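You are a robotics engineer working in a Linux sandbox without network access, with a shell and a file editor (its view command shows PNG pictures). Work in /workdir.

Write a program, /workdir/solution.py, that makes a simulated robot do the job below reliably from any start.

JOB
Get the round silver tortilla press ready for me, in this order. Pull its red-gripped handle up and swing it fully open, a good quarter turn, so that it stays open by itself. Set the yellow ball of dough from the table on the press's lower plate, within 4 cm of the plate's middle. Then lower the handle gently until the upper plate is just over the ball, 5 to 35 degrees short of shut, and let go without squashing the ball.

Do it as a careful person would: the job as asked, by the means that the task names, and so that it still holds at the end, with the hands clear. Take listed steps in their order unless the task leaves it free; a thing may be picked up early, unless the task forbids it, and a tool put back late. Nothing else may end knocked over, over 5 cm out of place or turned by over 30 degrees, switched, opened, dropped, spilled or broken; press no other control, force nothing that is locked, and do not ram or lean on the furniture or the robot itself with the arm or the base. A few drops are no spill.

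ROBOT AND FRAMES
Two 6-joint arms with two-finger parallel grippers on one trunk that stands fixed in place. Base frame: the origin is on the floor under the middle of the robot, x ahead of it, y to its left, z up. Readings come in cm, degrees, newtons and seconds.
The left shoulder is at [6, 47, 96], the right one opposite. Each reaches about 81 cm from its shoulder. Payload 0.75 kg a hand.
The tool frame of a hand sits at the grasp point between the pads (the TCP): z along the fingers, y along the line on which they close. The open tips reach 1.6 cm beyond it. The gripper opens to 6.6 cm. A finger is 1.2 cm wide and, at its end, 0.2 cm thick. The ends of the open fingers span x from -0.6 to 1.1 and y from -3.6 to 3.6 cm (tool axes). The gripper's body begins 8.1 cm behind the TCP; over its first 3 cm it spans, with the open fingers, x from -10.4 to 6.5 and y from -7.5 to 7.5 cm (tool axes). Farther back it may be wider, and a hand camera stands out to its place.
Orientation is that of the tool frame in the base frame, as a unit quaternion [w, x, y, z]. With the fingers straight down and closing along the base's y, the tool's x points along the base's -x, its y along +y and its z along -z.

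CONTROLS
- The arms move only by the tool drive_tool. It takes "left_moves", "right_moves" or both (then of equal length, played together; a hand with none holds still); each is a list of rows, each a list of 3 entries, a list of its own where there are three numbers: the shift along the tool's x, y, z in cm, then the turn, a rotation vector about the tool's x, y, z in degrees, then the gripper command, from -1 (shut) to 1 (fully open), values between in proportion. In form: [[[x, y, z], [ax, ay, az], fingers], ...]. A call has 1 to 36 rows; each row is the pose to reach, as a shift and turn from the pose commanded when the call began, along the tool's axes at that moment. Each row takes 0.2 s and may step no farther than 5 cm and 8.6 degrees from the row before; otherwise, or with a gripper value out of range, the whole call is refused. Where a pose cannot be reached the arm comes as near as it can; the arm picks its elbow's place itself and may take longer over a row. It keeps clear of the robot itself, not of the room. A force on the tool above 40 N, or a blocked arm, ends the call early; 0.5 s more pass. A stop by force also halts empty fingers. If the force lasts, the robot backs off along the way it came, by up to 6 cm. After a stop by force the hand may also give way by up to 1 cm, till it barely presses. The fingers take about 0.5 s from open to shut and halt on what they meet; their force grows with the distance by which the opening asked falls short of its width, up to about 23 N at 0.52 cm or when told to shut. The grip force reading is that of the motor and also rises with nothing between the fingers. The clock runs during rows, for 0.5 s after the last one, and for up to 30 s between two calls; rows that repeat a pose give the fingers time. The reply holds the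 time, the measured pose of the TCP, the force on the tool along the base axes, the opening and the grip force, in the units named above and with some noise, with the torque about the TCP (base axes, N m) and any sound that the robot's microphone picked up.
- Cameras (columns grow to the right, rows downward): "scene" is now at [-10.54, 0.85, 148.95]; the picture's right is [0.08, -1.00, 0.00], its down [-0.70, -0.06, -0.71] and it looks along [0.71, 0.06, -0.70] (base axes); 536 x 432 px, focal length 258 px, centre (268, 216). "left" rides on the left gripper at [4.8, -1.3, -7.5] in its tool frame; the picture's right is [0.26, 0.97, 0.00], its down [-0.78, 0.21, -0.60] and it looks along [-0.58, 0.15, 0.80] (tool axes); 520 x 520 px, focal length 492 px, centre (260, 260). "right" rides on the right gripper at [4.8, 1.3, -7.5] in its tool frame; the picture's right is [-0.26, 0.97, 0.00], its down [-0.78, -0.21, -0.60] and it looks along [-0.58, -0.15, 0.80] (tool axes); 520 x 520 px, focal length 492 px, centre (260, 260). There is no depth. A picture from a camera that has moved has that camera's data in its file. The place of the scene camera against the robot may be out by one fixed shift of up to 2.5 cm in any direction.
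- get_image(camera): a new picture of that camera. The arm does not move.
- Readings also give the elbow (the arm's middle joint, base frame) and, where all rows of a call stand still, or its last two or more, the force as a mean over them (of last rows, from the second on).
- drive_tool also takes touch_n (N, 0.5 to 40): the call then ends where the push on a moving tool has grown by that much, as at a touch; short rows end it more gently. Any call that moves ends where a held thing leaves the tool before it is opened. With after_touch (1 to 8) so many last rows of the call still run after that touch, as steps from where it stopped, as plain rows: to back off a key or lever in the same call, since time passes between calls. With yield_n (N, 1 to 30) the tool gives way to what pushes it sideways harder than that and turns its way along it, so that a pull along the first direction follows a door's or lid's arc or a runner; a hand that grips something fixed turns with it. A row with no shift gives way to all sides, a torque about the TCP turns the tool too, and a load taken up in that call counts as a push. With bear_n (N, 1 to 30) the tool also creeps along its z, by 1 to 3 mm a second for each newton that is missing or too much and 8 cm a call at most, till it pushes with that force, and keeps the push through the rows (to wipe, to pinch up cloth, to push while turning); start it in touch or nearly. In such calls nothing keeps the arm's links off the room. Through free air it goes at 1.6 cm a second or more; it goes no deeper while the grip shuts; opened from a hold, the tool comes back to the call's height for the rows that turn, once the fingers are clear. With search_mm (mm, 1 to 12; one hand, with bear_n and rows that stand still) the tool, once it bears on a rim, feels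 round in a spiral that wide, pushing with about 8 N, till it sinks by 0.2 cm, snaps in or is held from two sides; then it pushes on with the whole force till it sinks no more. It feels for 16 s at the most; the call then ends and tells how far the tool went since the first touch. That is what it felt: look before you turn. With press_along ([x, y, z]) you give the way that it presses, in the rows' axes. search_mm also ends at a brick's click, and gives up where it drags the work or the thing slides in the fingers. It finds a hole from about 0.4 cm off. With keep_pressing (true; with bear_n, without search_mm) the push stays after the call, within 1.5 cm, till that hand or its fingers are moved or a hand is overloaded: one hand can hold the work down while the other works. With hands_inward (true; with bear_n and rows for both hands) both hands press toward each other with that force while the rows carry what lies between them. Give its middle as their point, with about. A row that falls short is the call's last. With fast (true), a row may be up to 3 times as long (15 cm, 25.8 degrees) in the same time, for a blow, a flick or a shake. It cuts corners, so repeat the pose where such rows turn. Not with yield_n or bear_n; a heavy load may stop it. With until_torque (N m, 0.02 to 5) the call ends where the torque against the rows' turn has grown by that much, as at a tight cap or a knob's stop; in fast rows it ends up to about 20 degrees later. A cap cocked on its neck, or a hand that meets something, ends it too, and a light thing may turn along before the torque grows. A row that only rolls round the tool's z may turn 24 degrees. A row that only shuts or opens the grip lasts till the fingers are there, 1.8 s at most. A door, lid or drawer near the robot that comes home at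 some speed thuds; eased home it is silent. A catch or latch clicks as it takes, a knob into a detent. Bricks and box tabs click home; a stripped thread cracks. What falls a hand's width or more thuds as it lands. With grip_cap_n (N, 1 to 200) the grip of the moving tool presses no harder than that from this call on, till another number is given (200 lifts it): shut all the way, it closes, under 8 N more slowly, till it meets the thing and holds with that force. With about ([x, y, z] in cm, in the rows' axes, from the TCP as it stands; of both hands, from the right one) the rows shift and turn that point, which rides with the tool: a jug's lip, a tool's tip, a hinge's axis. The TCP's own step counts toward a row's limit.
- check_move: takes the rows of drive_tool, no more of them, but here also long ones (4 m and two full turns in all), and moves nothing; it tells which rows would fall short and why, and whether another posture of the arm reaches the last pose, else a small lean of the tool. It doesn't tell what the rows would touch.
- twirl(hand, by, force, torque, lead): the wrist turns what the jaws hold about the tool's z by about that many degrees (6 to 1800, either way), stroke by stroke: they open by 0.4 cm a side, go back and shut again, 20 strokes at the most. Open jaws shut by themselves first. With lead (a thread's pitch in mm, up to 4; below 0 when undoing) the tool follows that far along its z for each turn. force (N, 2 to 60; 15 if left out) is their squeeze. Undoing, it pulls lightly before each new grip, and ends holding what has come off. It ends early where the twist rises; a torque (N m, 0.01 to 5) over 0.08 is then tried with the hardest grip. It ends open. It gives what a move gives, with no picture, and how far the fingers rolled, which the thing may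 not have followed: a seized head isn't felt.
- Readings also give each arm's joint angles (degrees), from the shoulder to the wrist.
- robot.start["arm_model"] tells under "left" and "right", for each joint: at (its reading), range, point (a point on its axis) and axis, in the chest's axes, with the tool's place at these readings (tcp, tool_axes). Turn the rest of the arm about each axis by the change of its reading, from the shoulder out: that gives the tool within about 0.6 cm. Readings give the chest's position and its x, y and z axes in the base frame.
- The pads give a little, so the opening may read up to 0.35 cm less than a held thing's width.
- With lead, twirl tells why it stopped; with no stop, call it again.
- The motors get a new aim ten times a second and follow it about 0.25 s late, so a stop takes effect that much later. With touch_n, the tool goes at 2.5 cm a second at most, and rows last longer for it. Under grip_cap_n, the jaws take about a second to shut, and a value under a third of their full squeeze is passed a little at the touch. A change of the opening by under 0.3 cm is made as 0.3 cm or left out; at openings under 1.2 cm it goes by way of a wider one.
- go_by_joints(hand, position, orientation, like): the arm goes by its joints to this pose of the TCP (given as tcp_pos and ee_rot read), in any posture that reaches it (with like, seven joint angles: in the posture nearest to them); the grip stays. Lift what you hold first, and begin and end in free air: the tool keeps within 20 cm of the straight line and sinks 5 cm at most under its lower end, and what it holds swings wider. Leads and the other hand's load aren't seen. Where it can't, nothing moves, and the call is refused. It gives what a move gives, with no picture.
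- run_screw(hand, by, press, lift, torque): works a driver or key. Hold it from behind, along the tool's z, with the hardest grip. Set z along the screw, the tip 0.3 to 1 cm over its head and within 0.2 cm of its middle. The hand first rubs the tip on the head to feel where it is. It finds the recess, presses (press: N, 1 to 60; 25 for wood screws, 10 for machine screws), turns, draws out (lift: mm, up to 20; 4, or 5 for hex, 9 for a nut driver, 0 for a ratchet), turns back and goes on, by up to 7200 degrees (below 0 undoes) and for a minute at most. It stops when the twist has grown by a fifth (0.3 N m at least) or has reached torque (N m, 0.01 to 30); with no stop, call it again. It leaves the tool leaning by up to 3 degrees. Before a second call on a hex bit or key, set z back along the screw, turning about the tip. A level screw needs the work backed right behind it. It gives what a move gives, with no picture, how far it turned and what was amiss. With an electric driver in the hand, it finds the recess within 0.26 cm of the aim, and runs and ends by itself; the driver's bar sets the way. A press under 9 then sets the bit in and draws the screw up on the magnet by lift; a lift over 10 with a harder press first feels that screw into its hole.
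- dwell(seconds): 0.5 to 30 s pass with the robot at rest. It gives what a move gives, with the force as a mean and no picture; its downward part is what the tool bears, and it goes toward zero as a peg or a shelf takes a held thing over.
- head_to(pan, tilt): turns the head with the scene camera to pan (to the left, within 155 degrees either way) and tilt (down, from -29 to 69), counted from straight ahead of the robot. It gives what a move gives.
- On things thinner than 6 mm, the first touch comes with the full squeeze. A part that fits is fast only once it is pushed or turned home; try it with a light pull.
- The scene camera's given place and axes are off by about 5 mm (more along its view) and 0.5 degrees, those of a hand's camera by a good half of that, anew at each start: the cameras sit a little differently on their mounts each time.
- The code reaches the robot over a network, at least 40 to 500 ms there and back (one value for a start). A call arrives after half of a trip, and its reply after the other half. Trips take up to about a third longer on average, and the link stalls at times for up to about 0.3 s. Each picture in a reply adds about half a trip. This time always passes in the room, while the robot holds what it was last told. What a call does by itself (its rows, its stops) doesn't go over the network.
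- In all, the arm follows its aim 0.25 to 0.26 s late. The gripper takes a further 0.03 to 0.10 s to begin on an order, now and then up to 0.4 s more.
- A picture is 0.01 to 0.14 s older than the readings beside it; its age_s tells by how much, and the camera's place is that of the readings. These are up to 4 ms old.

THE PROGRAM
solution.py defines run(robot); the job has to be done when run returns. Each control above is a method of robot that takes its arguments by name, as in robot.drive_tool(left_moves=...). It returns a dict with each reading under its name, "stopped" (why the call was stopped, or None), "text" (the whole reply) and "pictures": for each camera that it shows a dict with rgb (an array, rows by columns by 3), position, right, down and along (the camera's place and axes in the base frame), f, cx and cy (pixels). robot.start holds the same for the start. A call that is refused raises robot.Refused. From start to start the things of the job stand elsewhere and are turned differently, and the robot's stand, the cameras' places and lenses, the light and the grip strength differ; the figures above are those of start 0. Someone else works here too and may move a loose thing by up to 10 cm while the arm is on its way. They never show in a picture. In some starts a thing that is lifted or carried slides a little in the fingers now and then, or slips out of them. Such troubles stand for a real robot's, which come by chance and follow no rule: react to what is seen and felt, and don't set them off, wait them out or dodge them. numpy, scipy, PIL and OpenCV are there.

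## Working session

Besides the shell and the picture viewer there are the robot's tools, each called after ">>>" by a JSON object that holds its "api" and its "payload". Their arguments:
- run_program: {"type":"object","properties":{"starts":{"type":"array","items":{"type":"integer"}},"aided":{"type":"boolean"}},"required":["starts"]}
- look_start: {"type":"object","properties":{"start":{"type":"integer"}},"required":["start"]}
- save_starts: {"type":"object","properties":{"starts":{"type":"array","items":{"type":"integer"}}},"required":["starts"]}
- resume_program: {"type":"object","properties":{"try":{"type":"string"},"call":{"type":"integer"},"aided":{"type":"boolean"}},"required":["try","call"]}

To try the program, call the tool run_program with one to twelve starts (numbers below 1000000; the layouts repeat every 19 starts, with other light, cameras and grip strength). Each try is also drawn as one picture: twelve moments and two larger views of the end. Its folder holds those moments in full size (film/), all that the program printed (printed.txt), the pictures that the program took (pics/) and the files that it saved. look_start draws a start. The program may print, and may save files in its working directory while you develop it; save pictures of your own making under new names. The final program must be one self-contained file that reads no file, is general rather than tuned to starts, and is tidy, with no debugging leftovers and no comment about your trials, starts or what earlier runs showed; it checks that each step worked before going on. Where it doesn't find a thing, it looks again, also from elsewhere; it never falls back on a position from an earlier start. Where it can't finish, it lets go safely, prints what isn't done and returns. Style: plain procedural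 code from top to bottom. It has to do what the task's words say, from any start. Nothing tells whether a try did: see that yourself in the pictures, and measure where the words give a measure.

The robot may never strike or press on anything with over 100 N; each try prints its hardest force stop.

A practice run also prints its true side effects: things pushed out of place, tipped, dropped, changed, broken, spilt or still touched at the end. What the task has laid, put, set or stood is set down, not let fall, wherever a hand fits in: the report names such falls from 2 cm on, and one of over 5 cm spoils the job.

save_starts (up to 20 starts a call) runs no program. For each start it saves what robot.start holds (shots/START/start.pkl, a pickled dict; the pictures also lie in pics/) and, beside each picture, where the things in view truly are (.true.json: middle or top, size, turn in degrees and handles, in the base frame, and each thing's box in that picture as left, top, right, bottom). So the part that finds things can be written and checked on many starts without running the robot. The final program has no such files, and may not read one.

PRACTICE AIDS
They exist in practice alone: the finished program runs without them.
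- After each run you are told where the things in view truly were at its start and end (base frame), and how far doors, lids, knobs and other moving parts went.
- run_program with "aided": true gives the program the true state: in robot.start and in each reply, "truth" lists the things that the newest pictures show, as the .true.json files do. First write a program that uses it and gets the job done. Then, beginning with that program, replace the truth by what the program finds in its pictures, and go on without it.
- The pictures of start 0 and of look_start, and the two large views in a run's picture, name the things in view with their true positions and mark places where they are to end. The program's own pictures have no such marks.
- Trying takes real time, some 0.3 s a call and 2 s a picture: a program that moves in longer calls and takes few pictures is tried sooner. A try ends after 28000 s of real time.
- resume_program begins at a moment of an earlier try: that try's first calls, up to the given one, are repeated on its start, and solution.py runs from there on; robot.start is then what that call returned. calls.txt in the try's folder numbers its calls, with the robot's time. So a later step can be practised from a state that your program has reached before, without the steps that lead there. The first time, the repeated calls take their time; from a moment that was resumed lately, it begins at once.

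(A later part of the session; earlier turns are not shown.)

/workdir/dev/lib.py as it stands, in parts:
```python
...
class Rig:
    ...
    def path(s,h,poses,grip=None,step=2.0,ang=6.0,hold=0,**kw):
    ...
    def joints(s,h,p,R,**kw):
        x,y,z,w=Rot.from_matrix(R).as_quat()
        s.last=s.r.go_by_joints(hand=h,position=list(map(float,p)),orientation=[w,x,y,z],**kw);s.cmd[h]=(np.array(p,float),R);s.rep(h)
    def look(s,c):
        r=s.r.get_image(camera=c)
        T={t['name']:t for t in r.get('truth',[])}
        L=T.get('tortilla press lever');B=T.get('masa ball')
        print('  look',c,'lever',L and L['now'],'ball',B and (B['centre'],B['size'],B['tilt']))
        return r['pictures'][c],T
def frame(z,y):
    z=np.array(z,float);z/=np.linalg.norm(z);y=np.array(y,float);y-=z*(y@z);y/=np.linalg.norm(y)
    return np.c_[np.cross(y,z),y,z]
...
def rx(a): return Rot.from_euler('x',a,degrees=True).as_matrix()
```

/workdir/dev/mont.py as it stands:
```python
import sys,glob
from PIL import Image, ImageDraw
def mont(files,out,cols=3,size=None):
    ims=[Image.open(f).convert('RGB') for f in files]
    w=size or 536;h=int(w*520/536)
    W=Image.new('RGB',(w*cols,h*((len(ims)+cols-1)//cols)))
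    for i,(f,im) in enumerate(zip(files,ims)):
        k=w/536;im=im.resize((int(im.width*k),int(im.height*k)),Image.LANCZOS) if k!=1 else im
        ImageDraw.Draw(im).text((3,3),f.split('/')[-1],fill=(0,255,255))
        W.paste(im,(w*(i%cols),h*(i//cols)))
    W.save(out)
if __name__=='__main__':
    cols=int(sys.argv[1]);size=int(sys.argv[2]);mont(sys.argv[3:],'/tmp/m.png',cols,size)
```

View /tmp/m.png

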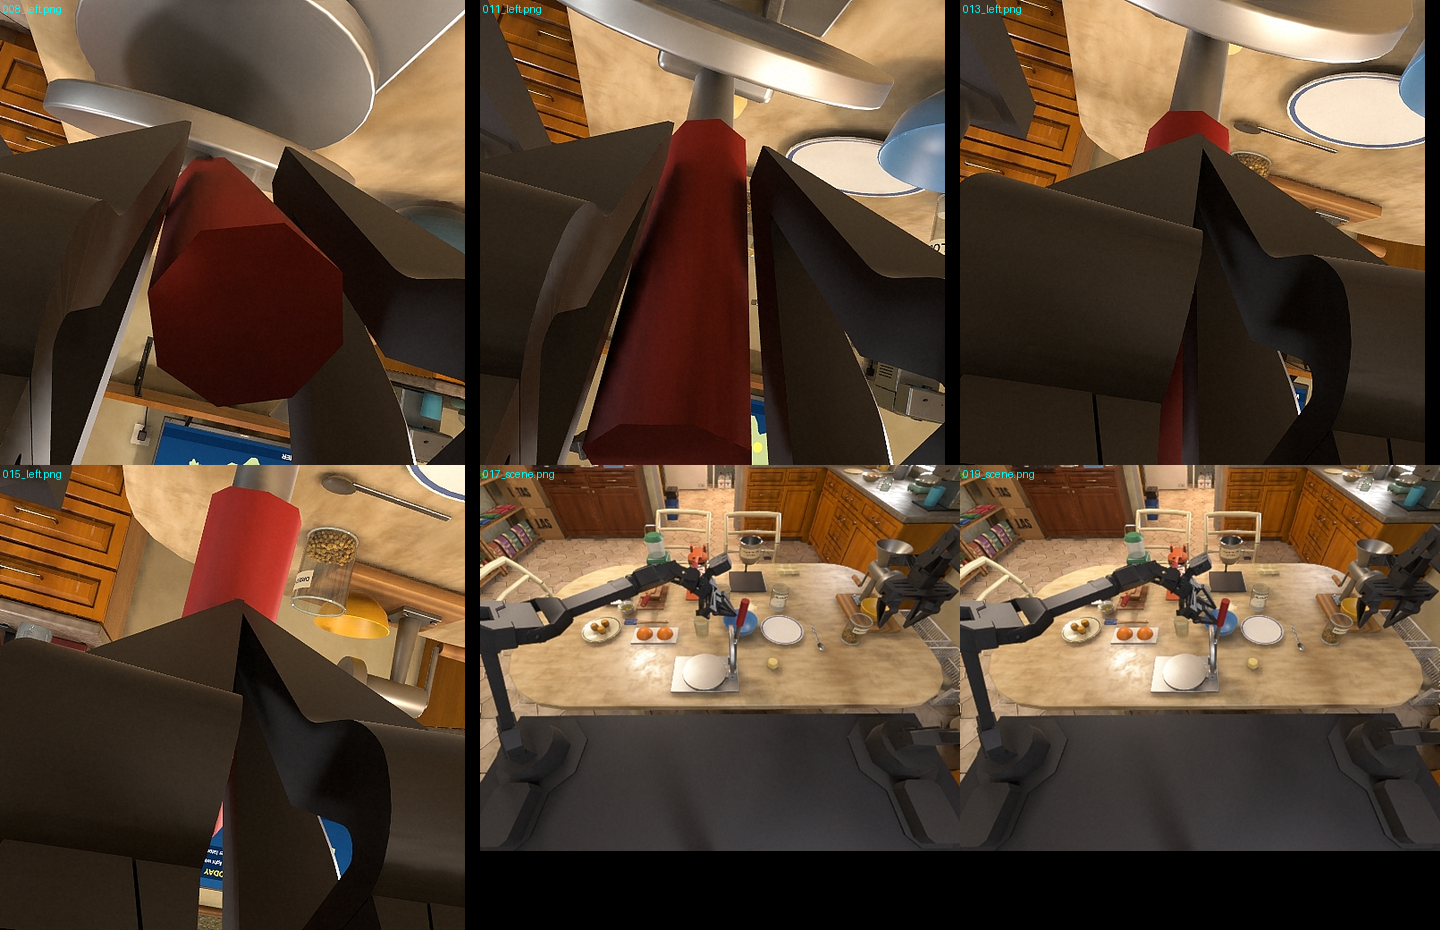

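```bash
cd /workdir/dev; cat > aik.py <<'E'
import numpy as np
from scipy.spatial.transform import Rotation as Rot
from lib import frame, rx
def rz(a): c,s=np.cos(a),np.sin(a);return np.array([[c,-s,0],[s,c,0],[0,0,1]])
def ry(a): c,s=np.cos(a),np.sin(a);return np.array([[c,0,s],[0,1,0],[-s,0,c]])
U=np.hypot(6,30);OFF=np.arctan2(6,30)
def ik(h,p,R,flip=False):
    sg=-1 if h=='left' else 1
    S=np.array([6,-47*sg,96.]);W=p-19.97*R[:,2]-S
    d=np.linalg.norm(W)
    if d>U+30-1e-3 or d<5: return None
    q1=np.arctan2(W[1],W[0]);el=np.arctan2(np.hypot(W[0],W[1]),W[2])
    a=np.arccos((U*U+d*d-900)/(2*U*d));b=np.arccos((900+d*d-U*U)/(60*d))
    q2=el-a-OFF;q3=el+b-q2
    M=(rz(q1)@ry(q2+q3)).T@R
    q5=np.arccos(np.clip(M[2,2],-1,1));q4=np.arctan2(M[1,2],M[0,2]);q6=np.arctan2(M[2,1],-M[2,0])
    if flip: q5=-q5;q4+=np.pi;q6+=np.pi
    w=lambda x:(x+np.pi)%(2*np.pi)-np.pi
    return np.degrees([sg*q1,q2,0,q3,sg*w(q4),q5,sg*w(q6)]),d
LO=np.array([-175,-104,-1,2,-175,-105,-175]);HI=np.array([175,70,1,178,175,126,175])
def grasp(beta,alpha,sgn):
    # lever along +y; beta: swing about the lever from above (0) to from the robot's side (90); alpha: lean toward the free end
    b,a=np.radians([beta,alpha])
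    back=np.cos(a)*np.array([-np.sin(b),0,np.cos(b)])+np.sin(a)*np.array([0,1,0])
    return frame(-back,sgn*np.array([np.cos(b),0,np.sin(b)]))
BODY=np.array([[x,y,z] for x in(-10.4,6.5) for y in(-7.5,7.5) for z in(-8.1,-11.1)])
if __name__=='__main__':
    print(ik('left',np.array([37.85,28.67,91.42]),frame([0,-np.cos(np.radians(50)),-np.sin(np.radians(50))],[1,0,0])))
    for px,py in [(33,0),(38,5),(43,5),(43,0),(43,-5),(48,-5),(48,5)]:
        P=np.array([px,py-10.3,80]);h0=np.array([0,26.3,3.3])
        print('press',px,py)
        for h in('left','right'):
            print(h,'rows beta, cols alpha',list(range(-60,61,15)))
            for beta in range(15,121,15):
                row=[]
                for alpha in range(-60,61,15):
                    R0=rx(8)@grasp(beta,alpha,1);ok=[]
                    for th in range(0,106,5):
                        p=P+rx(th)@h0;R=rx(th)@R0;r=ik(h,p,R)
                        W=p-20*R[:,2]
                        good=r is not None and r[1]<59 and r[0][1]<68 and abs(r[0][5])<120 and W[2]>84 and (W[0]>24 or W[2]>93) and p[2]+(BODY@R.T)[:,2].min()>78
                        if good: ok.append(th)
                    row.append(f'{min(ok):3d}-{max(ok):3d}' if ok else '   .   ')
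                print(f'{beta:4d}',' '.join(row))
E
python3 aik.py
```

```text
(array([   9.78616674,    5.35766384,    0.        ,  122.93606361,
         49.89368612,   55.91230725, -110.95157028]), np.float64(34.05106355790572))
press 33 0
left rows beta, cols alpha [-60, -45, -30, -15, 0, 15, 30, 45, 60]
  15    .      0- 10   0- 20   0- 25   0- 35   0- 40   0- 45   0- 50   0- 55
  30    .     10- 15   0- 25   0- 35   0- 40   0- 45   0- 50   0- 50   0- 55
  45    .     15- 15   5- 30   0- 45   0- 50   0- 50   0- 55   0- 55   0- 60
  60    .       .     15- 55   5- 55   0- 60   0- 60   0- 60   5- 60   5- 65
  75    .       .     30- 70  20- 70  15- 70  10- 70  10- 70  10- 65  10- 65
  90    .       .     50- 85  35- 85  25- 80  20- 80  15- 75  15- 75  10- 70
 105    .       .     60-100  45- 95  35- 90  30- 85  25- 80  20- 80  15- 75
 120  65- 95  90-105  65-105  55-105  45-100  35- 95  30- 90  25- 80  15- 75
right rows beta, cols alpha [-60, -45, -30, -15, 0, 15, 30, 45, 60]
  15  15- 75   0- 85   0- 95   5-105  20-105  30-105  40-105  50-105  60-105
  30  20- 75  10- 85   0- 95   0-105  15-105  30-105  40-105  50-105  60-105
  45  20- 75  15- 75   5- 95   0-105  15-105  25-105  40-105  50-105  60-105
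  60  25- 75  35- 75  15-100   5-105  15-105  30-105  40-105  50-105  60-105
  75    .       .     30-105  20-105  20-105  35-105  45-105  55-105  65-105
  90    .       .     50-105  35-105  30-105  45-105  55-105  60-105  65-105
 105    .       .     60-105  45-105  45-105  55-105  60-105  65-105  70-105
 120  45- 60    .     65-105  55-105  55-105  65-105  70-105  70-105  75-105
press 38 5
left rows beta, cols alpha [-60, -45, -30, -15, 0, 15, 30, 45, 60]
  15    .      0- 15   0- 25   0- 30   0- 40   0- 45   0- 45   0- 50   0- 55
  30    .     10- 20   0- 30   0- 40   0- 45   0- 50   0- 55   0- 55   0- 60
  45    .     15- 25   5- 40   0- 55   0- 55   0- 60   0- 60   0- 60   0- 60
  60    .     15- 65  15- 65   5- 65   0- 65   0- 65   0- 65   0- 65   5- 65
  75  70- 70  20- 80  30- 80  20- 80  15- 80  10- 75  10- 75   5- 70   5- 70
  90  65- 85    .     50-100  35- 95  25- 90  20- 85  15- 80  15- 80   5- 75
 105  65-100  50-105  60-105  45-105  35-100  30- 95  25- 90  15- 80  10- 75
 120  65-105  55-105  65-105  55-105  45-105  35-100  30- 95  20- 85  15- 80
right rows beta, cols alpha [-60, -45, -30, -15, 0, 15, 30, 45, 60]
  15  15- 85   5- 90  15-100  25-105  35-105  45-105  55-105  65-105  70-105
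  30  20- 85  10- 95  10-105  20-105  30-105  40-105  50-105  60-105  70-105
  45  20- 85  15- 95   5-105  20-105  30-105  40-105  50-105  60-105  70-105
  60  25- 85  15-100  15-100  20-105  35-105  45-105  55-105  65-105  70-105
  75  25- 85  20-100  30-105  25-105  40-105  50-105  60-105  65-105  75-105
  90  25- 85    .     50-105  35-105  50-105  60-105  65-105  70-105  80-105
 105  40- 80  45-100  60-105  55-105  60-105  70-105  75-105  75-105  80-105
 120  60- 75  60- 85  65-105  70-105  75-105  80-105  80-105  85-105  85-105
press 43 5
left rows beta, cols alpha [-60, -45, -30, -15, 0, 15, 30, 45, 60]
  15    .      0- 15   0- 20   0- 30   0- 35   0- 40   0- 45   0- 45   0- 50
  30    .     10- 20   0- 35   0- 40   0- 45   0- 45   0- 50   0- 50   0- 55
  45    .     15- 30   5- 45   0- 50   0- 55   0- 55   0- 55   0- 55   0- 60
  60    .     15- 55  10- 60   5- 65   0- 65   0- 65   0- 65   0- 65   5- 65
  75    .     20- 70  15- 75  10- 75  15- 75   5- 75   0- 70   5- 70   5- 65
  90  55- 70  20- 90  20- 90  35- 90  25- 85  20- 85  10- 80  10- 75   5- 70
 105  55- 85  30-105  25-105  25-105  35-100  20- 90  15- 85  15- 80  10- 75
 120  60-100  45-105  35-105  30-105  25-105  25-100  20- 90  20- 85  15- 75
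right rows beta, cols alpha [-60, -45, -30, -15, 0, 15, 30, 45, 60]
  15  15- 90  15- 95  20-105  30-105  40-105  50-105  60-105  70-105  75-105
  30  20- 90  10-100  15-105  25-105  35-105  45-105  55-105  65-105  75-105
  45  20- 90  15-100  15-105  25-105  35-105  45-105  55-105  65-105  75-105
  60  25- 90  15-105  15-105  25-105  35-105  50-105  60-105  65-105  75-105
  75  25- 90  20-105  20-105  30-105  45-105  55-105  60-105  70-105  80-105
  90  40- 90  35-105  35-105  40-105  50-105  60-105  70-105  75-105  80-105
 105  55- 90  50-105  50-105  60-105  65-105  70-105  75-105  80-105  85-105
 120  70- 85  70-105  70-105  75-105  80-105  80-105  85-105  85-105  90-105
press 43 0
left rows beta, cols alpha [-60, -45, -30, -15, 0, 15, 30, 45, 60]
  15    .      0-  5   0- 15   0- 20   0- 25   0- 30   0- 35   0- 40   0- 45
  30    .     10- 15   0- 25   0- 30   0- 35   0- 40   0- 40   0- 45   0- 50
  45    .     15- 20   5- 35   0- 40   0- 45   0- 45   0- 50   0- 50   0- 55
  60    .     15- 35  10- 45   5- 50   0- 55   0- 55   0- 55   0- 55   5- 55
  75    .     20- 50  15- 60  10- 65  15- 65   5- 65   0- 65   5- 65   5- 60
  90    .     20- 65  20- 75  35- 75  25- 75  20- 75  10- 70  10- 70   5- 65
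 105    .     30- 80  25- 90  25- 90  35- 85  20- 85  15- 80  15- 75  10- 65
 120    .     40- 95  35-100  30-100  25- 95  25- 90  20- 85  20- 75  15- 70
right rows beta, cols alpha [-60, -45, -30, -15, 0, 15, 30, 45, 60]
  15  15- 85   0- 90  10-100  20-105  30-105  40-105  50-105  60-105  70-105
  30  20- 85  10- 95   0-105  15-105  25-105  35-105  50-105  60-105  70-105
  45  20- 85  15- 95   5-105  10-105  20-105  35-105  45-105  60-105  70-105
  60  25- 85  15-100  10-105  10-105  25-105  35-105  50-105  60-105  70-105
  75  25- 85  20-105  15-105  15-105  30-105  40-105  50-105  60-105  70-105
  90  25- 85  20-105  20-105  35-105  35-105  50-105  60-105  65-105  75-105
 105  35- 80  30-105  35-105  40-105  50-105  60-105  65-105  75-105  80-105
 120  50- 75  50-105  55-105  55-105  65-105  70-105  75-105  80-105  80-105
press 43 -5
left rows beta, cols alpha [-60, -45, -30, -15, 0, 15, 30, 45, 60]
  15    .       .      0-  0   0- 10   0- 20   0- 25   0- 30   0- 35   0- 40
  30    .       .      0- 10   0- 20   0- 25   0- 30   0- 35   0- 40   0- 45
  45    .       .      5- 20   0- 30   0- 35   0- 40   0- 40   0- 45   0- 45
  60    .       .     10- 30   5- 40   0- 45   0- 45   0- 50   0- 50   5- 50
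  75    .       .     15- 40  10- 50  15- 55   5- 55   0- 55   5- 55   5- 55
  90    .       .     20- 55  35- 65  25- 65  20- 65  10- 65  10- 60   5- 60
 105    .       .     25- 70  25- 75  35- 75  20- 75  15- 70  15- 65  10- 60
 120    .     40- 65  35- 85  30- 85  25- 85  25- 80  20- 75  20- 70  15- 65
right rows beta, cols alpha [-60, -45, -30, -15, 0, 15, 30, 45, 60]
  15  15- 80   0- 90   0-100   5-105  20-105  30-105  40-105  55-105  65-105
  30  20- 80  10- 90   0-100   0-105  10-105  25-105  40-105  50-105  60-105
  45  20- 80  15- 90   5-105   0-105  10-105  25-105  35-105  50-105  60-105
  60  25- 80  15- 95  10-105   5-105   5-105  25-105  40-105  50-105  60-105
  75  25- 80  20-100  15-105  10-105  15-105  25-105  40-105  55-105  65-105
  90  25- 75  20-105  20-105  35-105  25-105  35-105  45-105  55-105  65-105
 105  35- 70  30-105  25-105  25-105  35-105  45-105  55-105  65-105  70-105
 120  45- 65  40-105  35-105  40-105  50-105  60-105  65-105  70-105  75-105
press 48 -5
left rows beta, cols alpha [-60, -45, -30, -15, 0, 15, 30, 45, 60]
  15    .       .       .      0-  0   0- 10   0- 20   0- 25   0- 30   0- 35
  30    .       .      0-  0   0- 10   0- 20   0- 25   0- 30   0- 35   0- 40
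  45    .       .      5- 10   0- 20   0- 30   0- 35   0- 40   0- 40   0- 45
  60    .       .     10- 20   5- 35   0- 40   0- 45   0- 45   0- 45   5- 45
  75    .       .     15- 35  10- 45   5- 50   5- 55   0- 55   5- 55   5- 50
  90    .       .     20- 50  15- 60  15- 60  10- 60  10- 60  10- 60   5- 55
 105    .       .     25- 65  25- 70  20- 75  20- 70  15- 65  15- 65  10- 60
 120    .       .     35- 75  30- 80  25- 80  25- 75  20- 70  20- 65  15- 60
right rows beta, cols alpha [-60, -45, -30, -15, 0, 15, 30, 45, 60]
  15  15- 85   0- 95   5-100  15-105  25-105  40-105  50-105  60-105  70-105
  30  20- 85  10- 95   0-105   5-105  20-105  35-105  45-105  55-105  70-105
  45  20- 85  15-100   5-105   0-105  15-105  30-105  45-105  55-105  65-105
  60  25- 90  15-105  10-105   5-105  15-105  30-105  45-105  55-105  65-105
  75  25- 90  20-105  15-105  10-105  15-105  35-105  45-105  60-105  70-105
  90  25- 90  20-105  20-105  15-105  25-105  40-105  50-105  60-105  70-105
 105  35- 85  30-105  25-105  30-105  40-105  50-105  60-105  70-105  75-105
 120  45- 80  40-105  45-105  50-105  55-105  65-105  70-105  75-105  80-105
press 48 5
left rows beta, cols alpha [-60, -45, -30, -15, 0, 15, 30, 45, 60]
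  15    .      0- 10   0- 15   0- 25   0- 30   0- 35   0- 35   0- 40   0- 45
  30    .     10- 20   0- 30   0- 35   0- 40   0- 40   0- 45   0- 45   0- 50
  45    .     15- 30   5- 40   0- 45   0- 50   0- 50   0- 50   0- 55   0- 55
  60    .     15- 45  10- 55   5- 55   0- 60   0- 60   0- 60   0- 60   5- 60
  75    .     20- 60  15- 70  10- 70   5- 70   5- 70   0- 70   5- 65   5- 65
  90  40- 40  20- 80  20- 85  15- 85  15- 85  10- 80  10- 75  10- 70   5- 65
 105  45- 60  30- 95  25-100  25-100  20- 95  20- 90  15- 80  15- 75  10- 70
 120  45- 75  40-105  35-105  30-105  25-100  25- 95  20- 85  20- 80  15- 70
right rows beta, cols alpha [-60, -45, -30, -15, 0, 15, 30, 45, 60]
  15  30- 95  30-100  30-105  40-105  45-105  55-105  65-105  75-105  85-105
  30  25- 95  20-105  25-105  35-105  40-105  50-105  60-105  70-105  80-105
  45  25-100  15-105  20-105  30-105  40-105  50-105  60-105  70-105  80-105
  60  30-100  20-105  20-105  30-105  40-105  50-105  60-105  70-105  80-105
  75  40-105  30-105  30-105  40-105  45-105  55-105  65-105  75-105  85-105
  90  55-105  45-105  45-105  50-105  55-105  65-105  70-105  80-105  85-105
 105  70-105  60-105  60-105  65-105  70-105  75-105  80-105  85-105  90-105
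 120  85-100  80-105  80-105  80-105  85-105  85-105  90-105  90-105  95-105
```

```bash
cd /workdir/dev; cat > ../solution.py <<'E'
import sys,os; sys.path.insert(0,'/workdir/dev')
from lib import *
from aik import grasp
def run(robot):
    g=Rig(robot)
    T={t['name']:t for t in robot.start['truth']}
    L=T['tortilla press lever'];P=np.array(L['pivot']);H=np.array(L['handles'][0])
    R0=rx(8)@grasp(55,30,1);H=H+.3*R0[:,2]
    at=lambda a:(P+rx(a)@(H-P),rx(a)@R0)
    g.joints('right',[30,-45,110],frame([0,0,-1],[0,1,0]))
    g.last=robot.head_to(pan=0,tilt=50)
    g.joints('left',H-12*R0[:,2]+[0,0,3],R0);g.look('left')
    g.path('left',[(H-6*R0[:,2],R0)]);g.look('left')
    g.path('left',[(H,R0)]);g.look('left')
    g.path('left',[(H,R0)],grip=-1,hold=3);g.look('left')
    a0=0
    for a in (62,56,50,44,38,32,26):
        g.path('left',[at(b) for b in np.linspace(a0,a,max(2,abs(a-a0)//3+1))[1:]],step=1.5);g.look('left');a0=a
        g.path('left',[g.cmd['left']],grip=1,hold=3);g.last=robot.dwell(seconds=2);g.look('left');g.look('scene')
        g.path('left',[g.cmd['left']],grip=-1,hold=3)
E
```

```text
(no output)
```

>>> {"api": "run_program", "payload": {"starts": [7], "aided": true}}

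```text
start 7: the program ran to its end; ended at 87 s after 59 calls; force stops 0; side effects: tortilla press lever is still touched; picture: runs/005_start7/film.png
truly, at the start (base frame, cm): tortilla press lever middle [38.0, 6.6, 80.6], turned to -0.0 degrees (shut 0.0, open 105.0); masa ball middle [41.9, -21.6, 77.6], turned 24.0 degrees; tortilla press plate top [38.0, 5.0, 78.8], turned 180.0 degrees; tortilla press middle [38.0, 4.8, 79.5], turned 180.0 degrees
truly, at the end (base frame, cm): tortilla press lever middle [38.5, 5.7, 84.9], turned to 21.3 degrees (shut 0.0, open 105.0); masa ball middle [41.9, -21.6, 77.6], turned 24.0 degrees; tortilla press middle [38.5, 4.9, 79.5], turned 178.0 degrees; drinking glass middle [60.0, 7.0, 80.5], turned 90.0 degrees; cutting board middle [59.0, 28.0, 76.6], turned 90.0 degrees; orange half middle [59.0, 32.5, 78.9], turned 90.0 degrees; pastry brush middle [68.5, 34.0, 76.6], turned 90.0 degrees; sifting bowl middle [63.0, -10.0, 79.0], turned 90.0 degrees; dried corn canister middle [57.0, -58.5, 81.5], turned -90.0 degrees; spoon middle [58.0, -44.0, 76.4], turned -180.0 degrees; plantain chunk middle [60.7, 51.6, 78.7], turned 90.0 degrees
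truly, parts that move: tortilla press lever turns from 0 (shut) to 105 (open) degrees: -0 at the start, -0 to 61.8 on the way, 21.3 at the end
.7, 3.2], 0)
  look scene lever 36.4 ball ([41.9, -21.6, 77.6], [4.7, 4.7, 3.2], 0)
t=58.0 left p=[37.8  11.52 99.1 ] err=[-0.41  0.17 -1.33] rerr=[1.3 1.3 0.2] F=[-3.3, 2.1, 0.4] T=[0.31, -0.09, 0.15] w=2.41 g=20.4 q=[64.4, 14.7, 0.0, 95.2, -48.2, 64.1, -44.7]
t=59.5 left p=[37.77 13.5  97.11] err=[-0.44  0.1  -1.47] rerr=[1.7 1.2 0.5] F=[1.2, -11.4, 2.3] T=[0.36, -0.03, 0.36] w=2.41 g=19.8 q=[62.4, 11.0, 0.0, 104.4, -50.3, 55.3, -37.2]
  look left lever 35.1 ball ([41.9, -21.6, 77.6], [4.7, 4.7, 3.2], 0)
t=61.8 left p=[37.92 13.52 97.14] err=[-0.29  0.12 -1.44] rerr=[1.6 1.1 0.3] F=[5.7, -10.3, -0.3] T=[0.21, 0.13, 0.31] w=6.59 g=0.2 q=[62.2, 10.9, 0.0, 104.5, -50.5, 55.0, -37.3]
  look left lever 29.7 ball ([41.9, -21.6, 77.6], [4.7, 4.7, 3.2], 0)
  look scene lever 29.7 ball ([41.9, -21.6, 77.6], [4.7, 4.7, 3.2], 0)
t=67.8 left p=[37.67 13.51 97.03] err=[-0.54  0.11 -1.55] rerr=[1.5 1.5 0.5] F=[-1.7, -0.3, 0.0] T=[0.34, 0.18, 0.4] w=2.48 g=19.8 q=[62.4, 10.8, 0.0, 104.6, -50.1, 55.1, -37.3]
t=69.1 left p=[37.67 15.14 94.97] err=[-0.54 -0.1  -1.55] rerr=[1.7 1.6 0.3] F=[-1.0, -11.9, 0.4] T=[0.24, 0.11, 0.42] w=2.48 g=19.9 q=[60.1, 8.1, 0.0, 112.9, -53.8, 45.9, -29.1]
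  look left lever 28.6 ball ([41.9, -21.6, 77.6], [4.7, 4.7, 3.2], 0)
t=71.5 left p=[37.9  15.39 94.95] err=[-0.31  0.15 -1.57] rerr=[1.5 1.3 0.3] F=[0.7, -2.8, -4.7] T=[0.03, 0.01, 0.05] w=6.59 g=0.6 q=[59.6, 8.0, 0.0, 113.2, -54.2, 45.5, -28.8]
  look left lever 23.2 ball ([41.9, -21.6, 77.6], [4.7, 4.7, 3.2], 0)
  look scene lever 23.3 ball ([41.9, -21.6, 77.6], [4.7, 4.7, 3.2], 0)
t=77.5 left p=[37.78 15.34 94.97] err=[-0.43  0.1  -1.55] rerr=[1.4 1.4 0.4] F=[-0.5, -4.6, 0.4] T=[0.41, 0.06, 0.41] w=2.48 g=19.8 q=[59.8, 7.9, 0.0, 113.3, -54.2, 45.5, -28.6]
t=78.7 left p=[37.77 16.83 92.61] err=[-0.44 -0.02 -1.68] rerr=[1.5 1.7 0.3] F=[0.4, -12.5, 0.1] T=[0.08, -0.01, 0.42] w=2.48 g=19.8 q=[57.2, 6.6, 0.0, 120.7, -61.2, 36.2, -17.6]
  look left lever 22.2 ball ([41.9, -21.6, 77.6], [4.7, 4.7, 3.2], 0)
t=81.2 left p=[38.03 17.05 92.58] err=[-0.18  0.2  -1.71] rerr=[1.7 1.7 0.2] F=[3.6, -8.5, -4.3] T=[0.18, 0.02, 0.41] w=6.59 g=0.0 q=[56.6, 6.5, 0.0, 121.0, -61.5, 35.7, -18.0]
  look left lever 16.7 ball ([41.9, -21.6, 77.6], [4.7, 4.7, 3.2], 0)
  look scene lever 16.7 ball ([41.9, -21.6, 77.6], [4.7, 4.7, 3.2], 0)
t=86.9 left p=[37.89 17.14 92.59] err=[-0.32  0.29 -1.7 ] rerr=[1.4 1.8 0.7] F=[1.5, -4.8, 0.4] T=[-0.17, 0.18, 0.13] w=2.48 g=20.3 q=[56.7, 6.4, 0.0, 121.1, -61.3, 36.0, -17.5]
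```

```bash
cd /workdir/dev; cut -c1-150 ../runs/005_start7/printed.txt | sed 's/ball (.*//' | head -48; python3 mont.py 3 480 $(ls ../runs/005_start7/pics/*.png | tail -n +4 | head -7) $(ls ../runs/005_start7/pics/*.png | tail -n 2)
```

```text
t=1.2 right p=[ 30.26 -45.11 109.53] err=[ 0.26 -0.11 -0.47] rerr=[-0.2  1.6  0.1] F=[12.7, 0.3, 8.1] T=[-0.09, 0.39, 0.07] w=6.59 g=0.0 q=[4.5, -20.4
t=6.1 left p=[29.81 26.02 92.34] err=[ 0.11  0.04 -0.53] rerr=[0.8 0.4 0.4] F=[5.9, -13.0, -4.3] T=[-0.02, -0.33, 0.28] w=6.59 g=0.0 q=[52.7, -18.3, 0
  look left lever -0.0 
t=8.5 left p=[33.42 23.79 86.15] err=[-0.54  0.36 -0.35] rerr=[ 0.7  0.7 -0.1] F=[-7.7, 6.4, 7.8] T=[0.18, 0.38, -0.05] w=6.59 g=0.1 q=[47.8, 5.0, 0.0
  look left lever -0.0 
t=10.5 left p=[37.76 21.15 82.72] err=[-0.45  0.28 -0.41] rerr=[ 0.7  0.7 -0.1] F=[-7.6, 5.9, 7.8] T=[0.25, 0.43, 0.01] w=6.59 g=0.0 q=[44.5, 18.4, 0.
  look left lever -0.0 
t=13.1 left p=[37.88 21.12 82.7 ] err=[-0.33  0.25 -0.43] rerr=[ 0.8  0.8 -0.2] F=[-6.2, 5.2, 6.2] T=[0.01, 0.21, -0.09] w=2.2 g=20.0 q=[44.4, 18.5, 0
  look left lever -0.0 
t=18.5 left p=[ 38.28   4.55 104.71] err=[0.07 0.33 0.13] rerr=[0.6 0.2 0. ] F=[-10.1, 25.6, -0.2] T=[-0.12, 0.07, -0.39] w=2.16 g=19.7 q=[69.5, 34.2,
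  look left lever 61.8 
t=22.0 left p=[ 38.28   4.52 104.74] err=[0.07 0.3  0.16] rerr=[0.7 0.1 0. ] F=[-1.1, 4.5, -2.0] T=[-0.27, 0.01, -0.3] w=6.59 g=0.1 q=[69.5, 34.4, 0.0
  look left lever 56.3 
  look scene lever 56.3 
t=27.9 left p=[ 37.96   4.42 104.67] err=[-0.25  0.2   0.09] rerr=[0.8 0.4 0.1] F=[-2.0, -5.7, 4.3] T=[0.26, 0.14, 0.34] w=2.34 g=19.9 q=[69.8, 34.4, 
t=29.2 left p=[ 38.1    6.81 103.4 ] err=[-0.11  0.07 -0.05] rerr=[ 1.3 -0.3  0.2] F=[-0.7, -10.8, 13.3] T=[0.4, 0.04, 0.3] w=2.23 g=19.9 q=[68.3, 26.
  look left lever 55.7 
t=32.5 left p=[ 38.13   6.93 103.38] err=[-0.08  0.19 -0.07] rerr=[ 1.1 -0.2  0.1] F=[0.6, -0.5, 0.6] T=[-0.17, 0.04, -0.14] w=6.59 g=0.1 q=[68.3, 26.
  look left lever 50.1 
  look scene lever 50.1 
t=38.3 left p=[ 37.82   6.84 103.31] err=[-0.39  0.1  -0.14] rerr=[1.2 0.2 0.3] F=[-0.5, -4.4, 2.5] T=[0.27, 0.16, 0.33] w=2.41 g=19.6 q=[68.5, 26.2, 
t=39.6 left p=[ 38.07   9.1  101.68] err=[-0.14 -0.02 -0.38] rerr=[1.5 0.4 0.2] F=[0.0, -9.6, 10.5] T=[0.34, 0.02, 0.3] w=2.23 g=19.7 q=[66.5, 20.2, 0
  look left lever 49.5 
t=42.4 left p=[ 38.08   9.22 101.56] err=[-0.13  0.1  -0.5 ] rerr=[1.5 0.6 0.1] F=[-1.8, 4.5, -0.5] T=[-0.26, 0.09, -0.2] w=6.59 g=0.1 q=[66.4, 20.0, 
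  look left lever 43.7 
  look scene lever 43.7 
t=48.2 left p=[ 37.82   9.18 101.54] err=[-0.39  0.06 -0.52] rerr=[1.8 0.7 0.2] F=[-1.6, -3.0, 3.7] T=[0.31, 0.08, 0.28] w=2.41 g=20.1 q=[66.7, 20.0, 
t=49.4 left p=[38.02 11.54 99.46] err=[-0.19  0.19 -0.97] rerr=[1.6 0.8 0.4] F=[1.8, -9.2, 6.5] T=[0.29, 0.05, 0.35] w=2.23 g=20.1 q=[64.3, 14.8, 0.0,
  look left lever 42.1 
t=52.0 left p=[38.05 11.49 99.22] err=[-0.16  0.14 -1.21] rerr=[1.2 0.9 0. ] F=[2.4, -9.2, 2.8] T=[0.32, 0.19, 0.38] w=6.59 g=0.1 q=[64.2, 14.7, 0.0, 
  look left lever 36.4 
  look scene lever 36.4 
t=58.0 left p=[37.8  11.52 99.1 ] err=[-0.41  0.17 -1.33] rerr=[1.3 1.3 0.2] F=[-3.3, 2.1, 0.4] T=[0.31, -0.09, 0.15] w=2.41 g=20.4 q=[64.4, 14.7, 0.0
t=59.5 left p=[37.77 13.5  97.11] err=[-0.44  0.1  -1.47] rerr=[1.7 1.2 0.5] F=[1.2, -11.4, 2.3] T=[0.36, -0.03, 0.36] w=2.41 g=19.8 q=[62.4, 11.0, 0.
  look left lever 35.1 
t=61.8 left p=[37.92 13.52 97.14] err=[-0.29  0.12 -1.44] rerr=[1.6 1.1 0.3] F=[5.7, -10.3, -0.3] T=[0.21, 0.13, 0.31] w=6.59 g=0.2 q=[62.2, 10.9, 0.0
  look left lever 29.7 
  look scene lever 29.7 
t=67.8 left p=[37.67 13.51 97.03] err=[-0.54  0.11 -1.55] rerr=[1.5 1.5 0.5] F=[-1.7, -0.3, 0.0] T=[0.34, 0.18, 0.4] w=2.48 g=19.8 q=[62.4, 10.8, 0.0,
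t=69.1 left p=[37.67 15.14 94.97] err=[-0.54 -0.1  -1.55] rerr=[1.7 1.6 0.3] F=[-1.0, -11.9, 0.4] T=[0.24, 0.11, 0.42] w=2.48 g=19.9 q=[60.1, 8.1, 0.0
  look left lever 28.6 
t=71.5 left p=[37.9  15.39 94.95] err=[-0.31  0.15 -1.57] rerr=[1.5 1.3 0.3] F=[0.7, -2.8, -4.7] T=[0.03, 0.01, 0.05] w=6.59 g=0.6 q=[59.6, 8.0, 0.0, 
  look left lever 23.2 
  look scene lever 23.3 
t=77.5 left p=[37.78 15.34 94.97] err=[-0.43  0.1  -1.55] rerr=[1.4 1.4 0.4] F=[-0.5, -4.6, 0.4] T=[0.41, 0.06, 0.41] w=2.48 g=19.8 q=[59.8, 7.9, 0.0,
t=78.7 left p=[37.77 16.83 92.61] err=[-0.44 -0.02 -1.68] rerr=[1.5 1.7 0.3] F=[0.4, -12.5, 0.1] T=[0.08, -0.01, 0.42] w=2.48 g=19.8 q=[57.2, 6.6, 0.0
  look left lever 22.2 
t=81.2 left p=[38.03 17.05 92.58] err=[-0.18  0.2  -1.71] rerr=[1.7 1.7 0.2] F=[3.6, -8.5, -4.3] T=[0.18, 0.02, 0.41] w=6.59 g=0.0 q=[56.6, 6.5, 0.0, 
```

View /tmp/m.png

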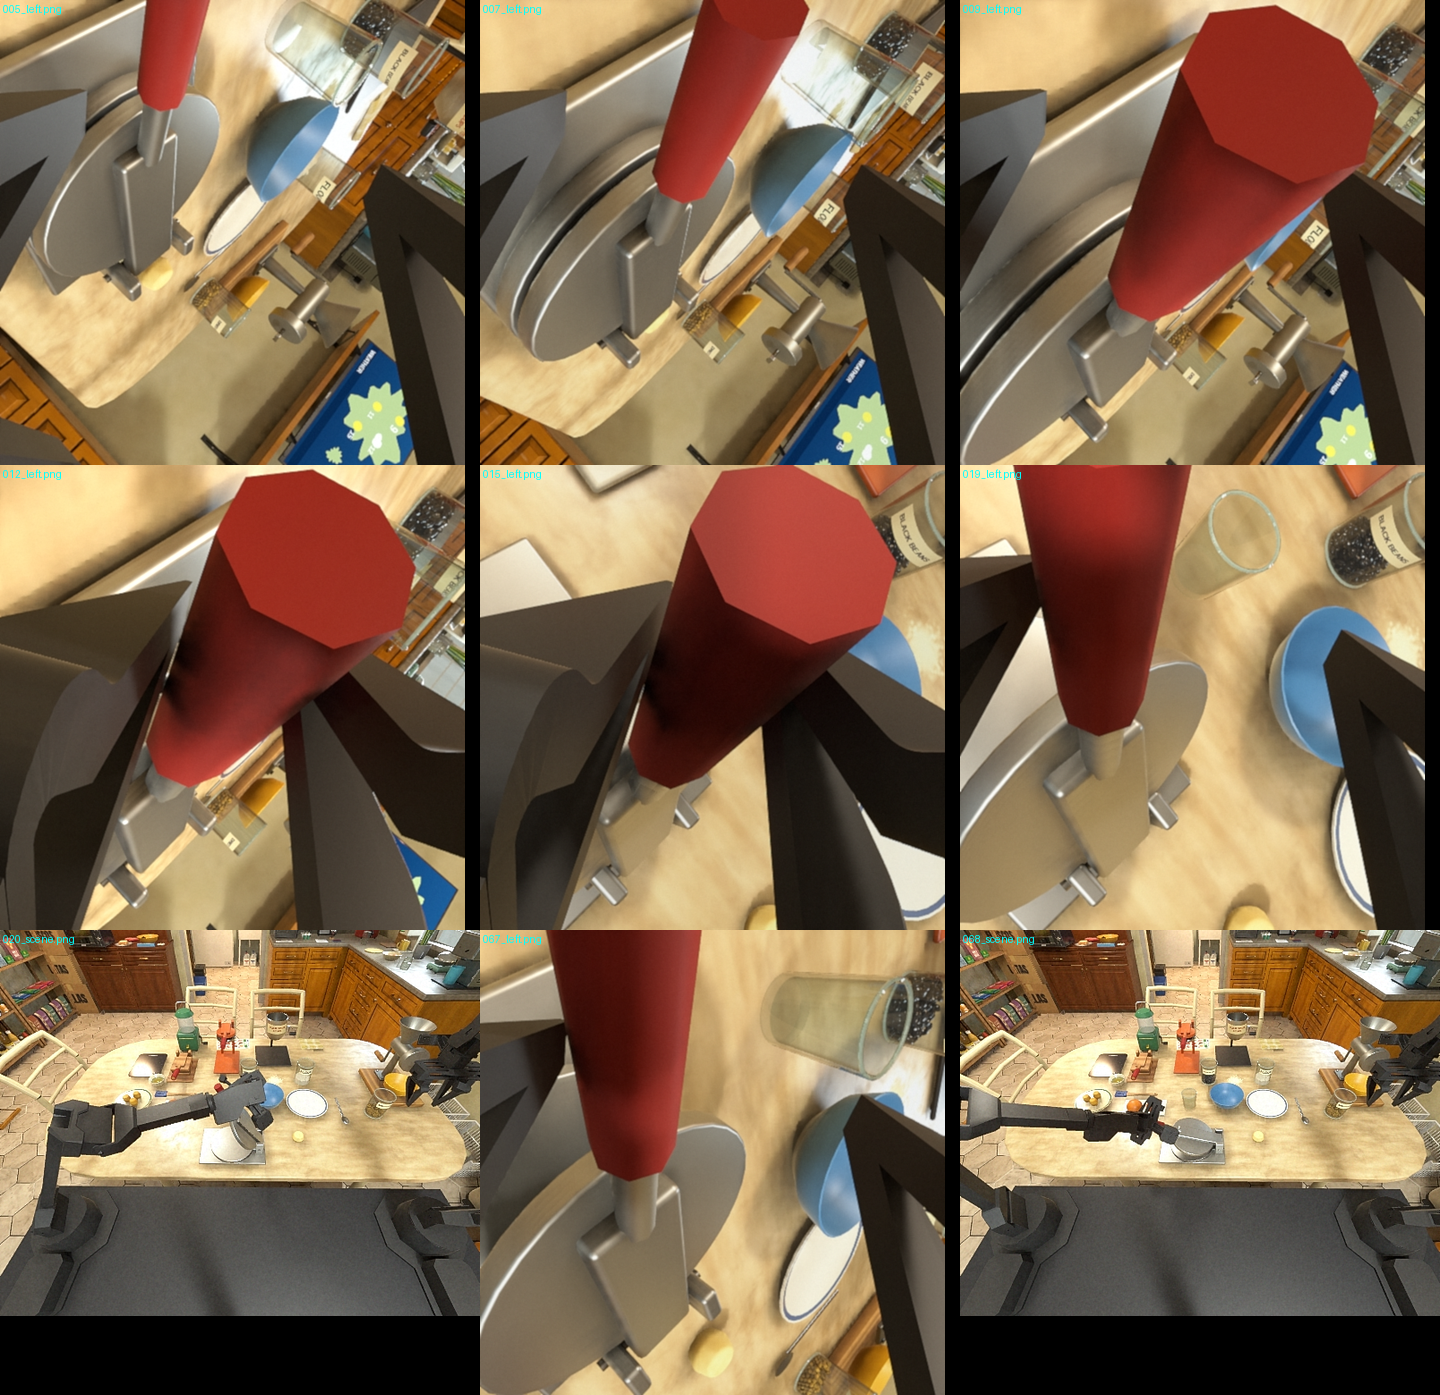

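```bash
cd /workdir/dev; cat > ../solution.py <<'E'
import sys,os; sys.path.insert(0,'/workdir/dev')
from lib import *
from aik import grasp, ik
def aim(cam_pos,target,ydir,h):
    # tool pose whose camera looks at target
    s=1 if h=='left' else -1
    al=np.array([-.58,.15*s,.8]);c=np.array([4.8,-1.3*s,-7.5])
    R=frame(np.array(target,float)-cam_pos,ydir)@frame(al,[0,1,0]).T
    return np.array(cam_pos)-R@c,R
def run(robot):
    g=Rig(robot)
    T={t['name']:t for t in robot.start['truth']}
    L=T['tortilla press lever'];P=np.array(L['pivot']);H=np.array(L['handles'][0]);B=np.array(T['masa ball']['centre'])
    g.last=robot.head_to(pan=0,tilt=50)
    g.joints('right',[35,-20,100],frame([0,0,-1],[0,1,0]))
    g.joints('left',*aim([35,15,112],[35,-20,110],[1,0,0],'left'));g.look('left');g.look('scene')
    g.joints('right',[35,-20,100],frame([0,0,-1],[1,0,0]));g.look('left');g.look('scene')
    g.joints('right',[35,-20,100],frame([0,0,-1],[-1,0,0]));g.look('left');g.look('scene')
    g.joints('left',*aim([42,8,108],[43,3,79],[0,1,0],'left'));g.look('left')
    g.joints('left',*aim([25,16,98],[43,8,80],[0,1,0],'left'));g.look('left')
    g.joints('left',[30,40,110],frame([0,0,-1],[0,1,0]))
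    R0=rx(8)@grasp(35,-30,-1);H=H+.3*R0[:,2]-[0,1.5,.2]
    at=lambda a:(P+rx(a)@(H-P),rx(a)@R0)
    g.joints('right',H-14*R0[:,2],R0);g.look('right')
    g.path('right',[(H-6*R0[:,2],R0)]);g.look('right')
    g.path('right',[(H,R0)]);g.look('right');g.look('scene')
    g.path('right',[(H,R0)],grip=-1,hold=3);g.look('right')
    a0=0
    for a in (20,45,70,90,103):
        g.path('right',[at(b) for b in np.linspace(a0,a,max(2,abs(a-a0)//3+1))[1:]],step=1.5);g.look('scene');a0=a
    g.path('right',[g.cmd['right']],grip=1,hold=3);g.look('right')
    p,R=g.cmd['right']
    g.path('right',[(p-8*R[:,2],R)]);g.look('right');g.look('scene')
    g.joints('left',*aim([38,14,105],[43,-5,85],[1,0,0],'left'));g.look('left')
E
```

```text
(no output)
```

>>> {"api": "run_program", "payload": {"starts": [0], "aided": true}}

```text
start 0: the program crashed; ended at 16 s after 12 calls; force stops 0; side effects: none; picture: runs/006_start0/film.png
truly, at the start (base frame, cm): tortilla press lever middle [43.0, 1.6, 80.6], turned to -0.0 degrees (shut 0.0, open 105.0); masa ball middle [50.5, -34.7, 77.6], turned 137.0 degrees; tortilla press plate top [43.0, 0.0, 78.8], turned -180.0 degrees; tortilla press middle [43.0, -0.2, 79.5], turned -180.0 degrees
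truly, at the end (base frame, cm): tortilla press lever middle [43.0, 1.6, 80.6], turned to -0.0 degrees (shut 0.0, open 105.0); masa ball middle [50.5, -34.7, 77.6], turned 137.0 degrees; tortilla press plate top [43.0, 0.0, 78.8], turned -180.0 degrees; tortilla press middle [43.0, -0.2, 79.5], turned -180.0 degrees; sifting bowl middle [68.0, -15.0, 79.0], turned 90.0 degrees; drinking glass middle [65.0, 2.0, 80.5], turned 90.0 degrees; side plate middle [67.0, -34.0, 76.6], turned 90.0 degrees; orange half middle [64.0, 18.5, 78.9], turned 90.0 degrees
truly, parts that move: tortilla press lever turns from 0 (shut) to 105 (open) degrees: -0 at the start, -0 to -0 on the way, -0 at the end
t=3.5 right p=[ 34.94 -19.78  98.54] err=[-0.06  0.22 -1.46] rerr=[-1.6  1.8 -0.1] F=[11.9, 13.6, 2.8] T=[-0.18, 0.29, -0.07] w=6.61 g=0.1 q=[43.2, 10.2, 0.0, 91.2, 0.1, 81.0, 43.2]
t=6.2 left p=[ 35.25   5.74 108.9 ] err=[ 0.3  -0.32 -2.07] rerr=[ 1.9  1.7 -0.2] F=[16.8, -12.9, 5.5] T=[0.26, 0.12, -0.25] w=6.61 g=0.1 q=[39.4, 11.2, 0.0, 83.3, 46.9, 65.7, -70.8]
  look left lever -0.0 ball ([50.5, -34.7, 77.6], [4.7, 4.7, 3.2], 0)
  look scene lever -0.0 ball ([50.5, -34.7, 77.6], [4.7, 4.7, 3.2], 0)
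t=9.7 right p=[ 34.99 -19.89  98.57] err=[-0.01  0.11 -1.43] rerr=[-1.4  1.5  0.6] F=[10.3, 10.6, 0.2] T=[-0.18, 0.1, 0.06] w=6.61 g=0.2 q=[43.1, 9.9, 0.0, 91.7, 0.0, 80.5, 132.4]
  look left lever -0.0 ball ([50.5, -34.7, 77.6], [4.7, 4.7, 3.2], 0)
  look scene lever -0.0 ball ([50.5, -34.7, 77.6], [4.7, 4.7, 3.2], 0)
t=14.2 right p=[ 35.03 -20.    98.61] err=[ 0.03  0.   -1.39] rerr=[-1.4  1.4 -0.5] F=[10.5, 9.4, 0.4] T=[-0.08, 0.12, -0.05] w=6.61 g=0.1 q=[43.0, 9.8, 0.0, 91.8, 0.0, 80.5, -46.6]
  look left lever -0.0 ball ([50.5, -34.7, 77.6], [4.7, 4.7, 3.2], 0)
  look scene lever -0.0 ball ([50.5, -34.7, 77.6], [4.7, 4.7, 3.2], 0)
Traceback (most recent call last):
  File "solution.py", line 19, in run
    g.joints('left',*aim([42,8,108],[43,3,79],[0,1,0],'left'));g.look('left')
    ~~~~~~~~^^^^^^^^^^^^^^^^^^^^^^^^^^^^^^^^^^^^^^^^^^^^^^^^^^
  File "/workdir/dev/lib.py", line 35, in joints
    s.last=s.r.go_by_joints(hand=h,position=list(map(float,p)),orientation=[w,x,y,z],**kw);s.cmd[h]=(np.array(p,float),R);s.rep(h)
           ~~~~~~~~~~~~~~~~^^^^^^^^^^^^^^^^^^^^^^^^^^^^^^^^^^^^^^^^^^^^^^^^^^^^^^^^^^^^^^^
Refused: it found no way there; nothing moved
```

```bash
cd /workdir/dev; python3 mont.py 3 536 $(ls ../runs/006_start0/pics/*.png | tail -n +4 | grep left) $(ls ../runs/006_start0/pics/*.png | tail -n +4 | grep scene)
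```

```text
(no output)
```

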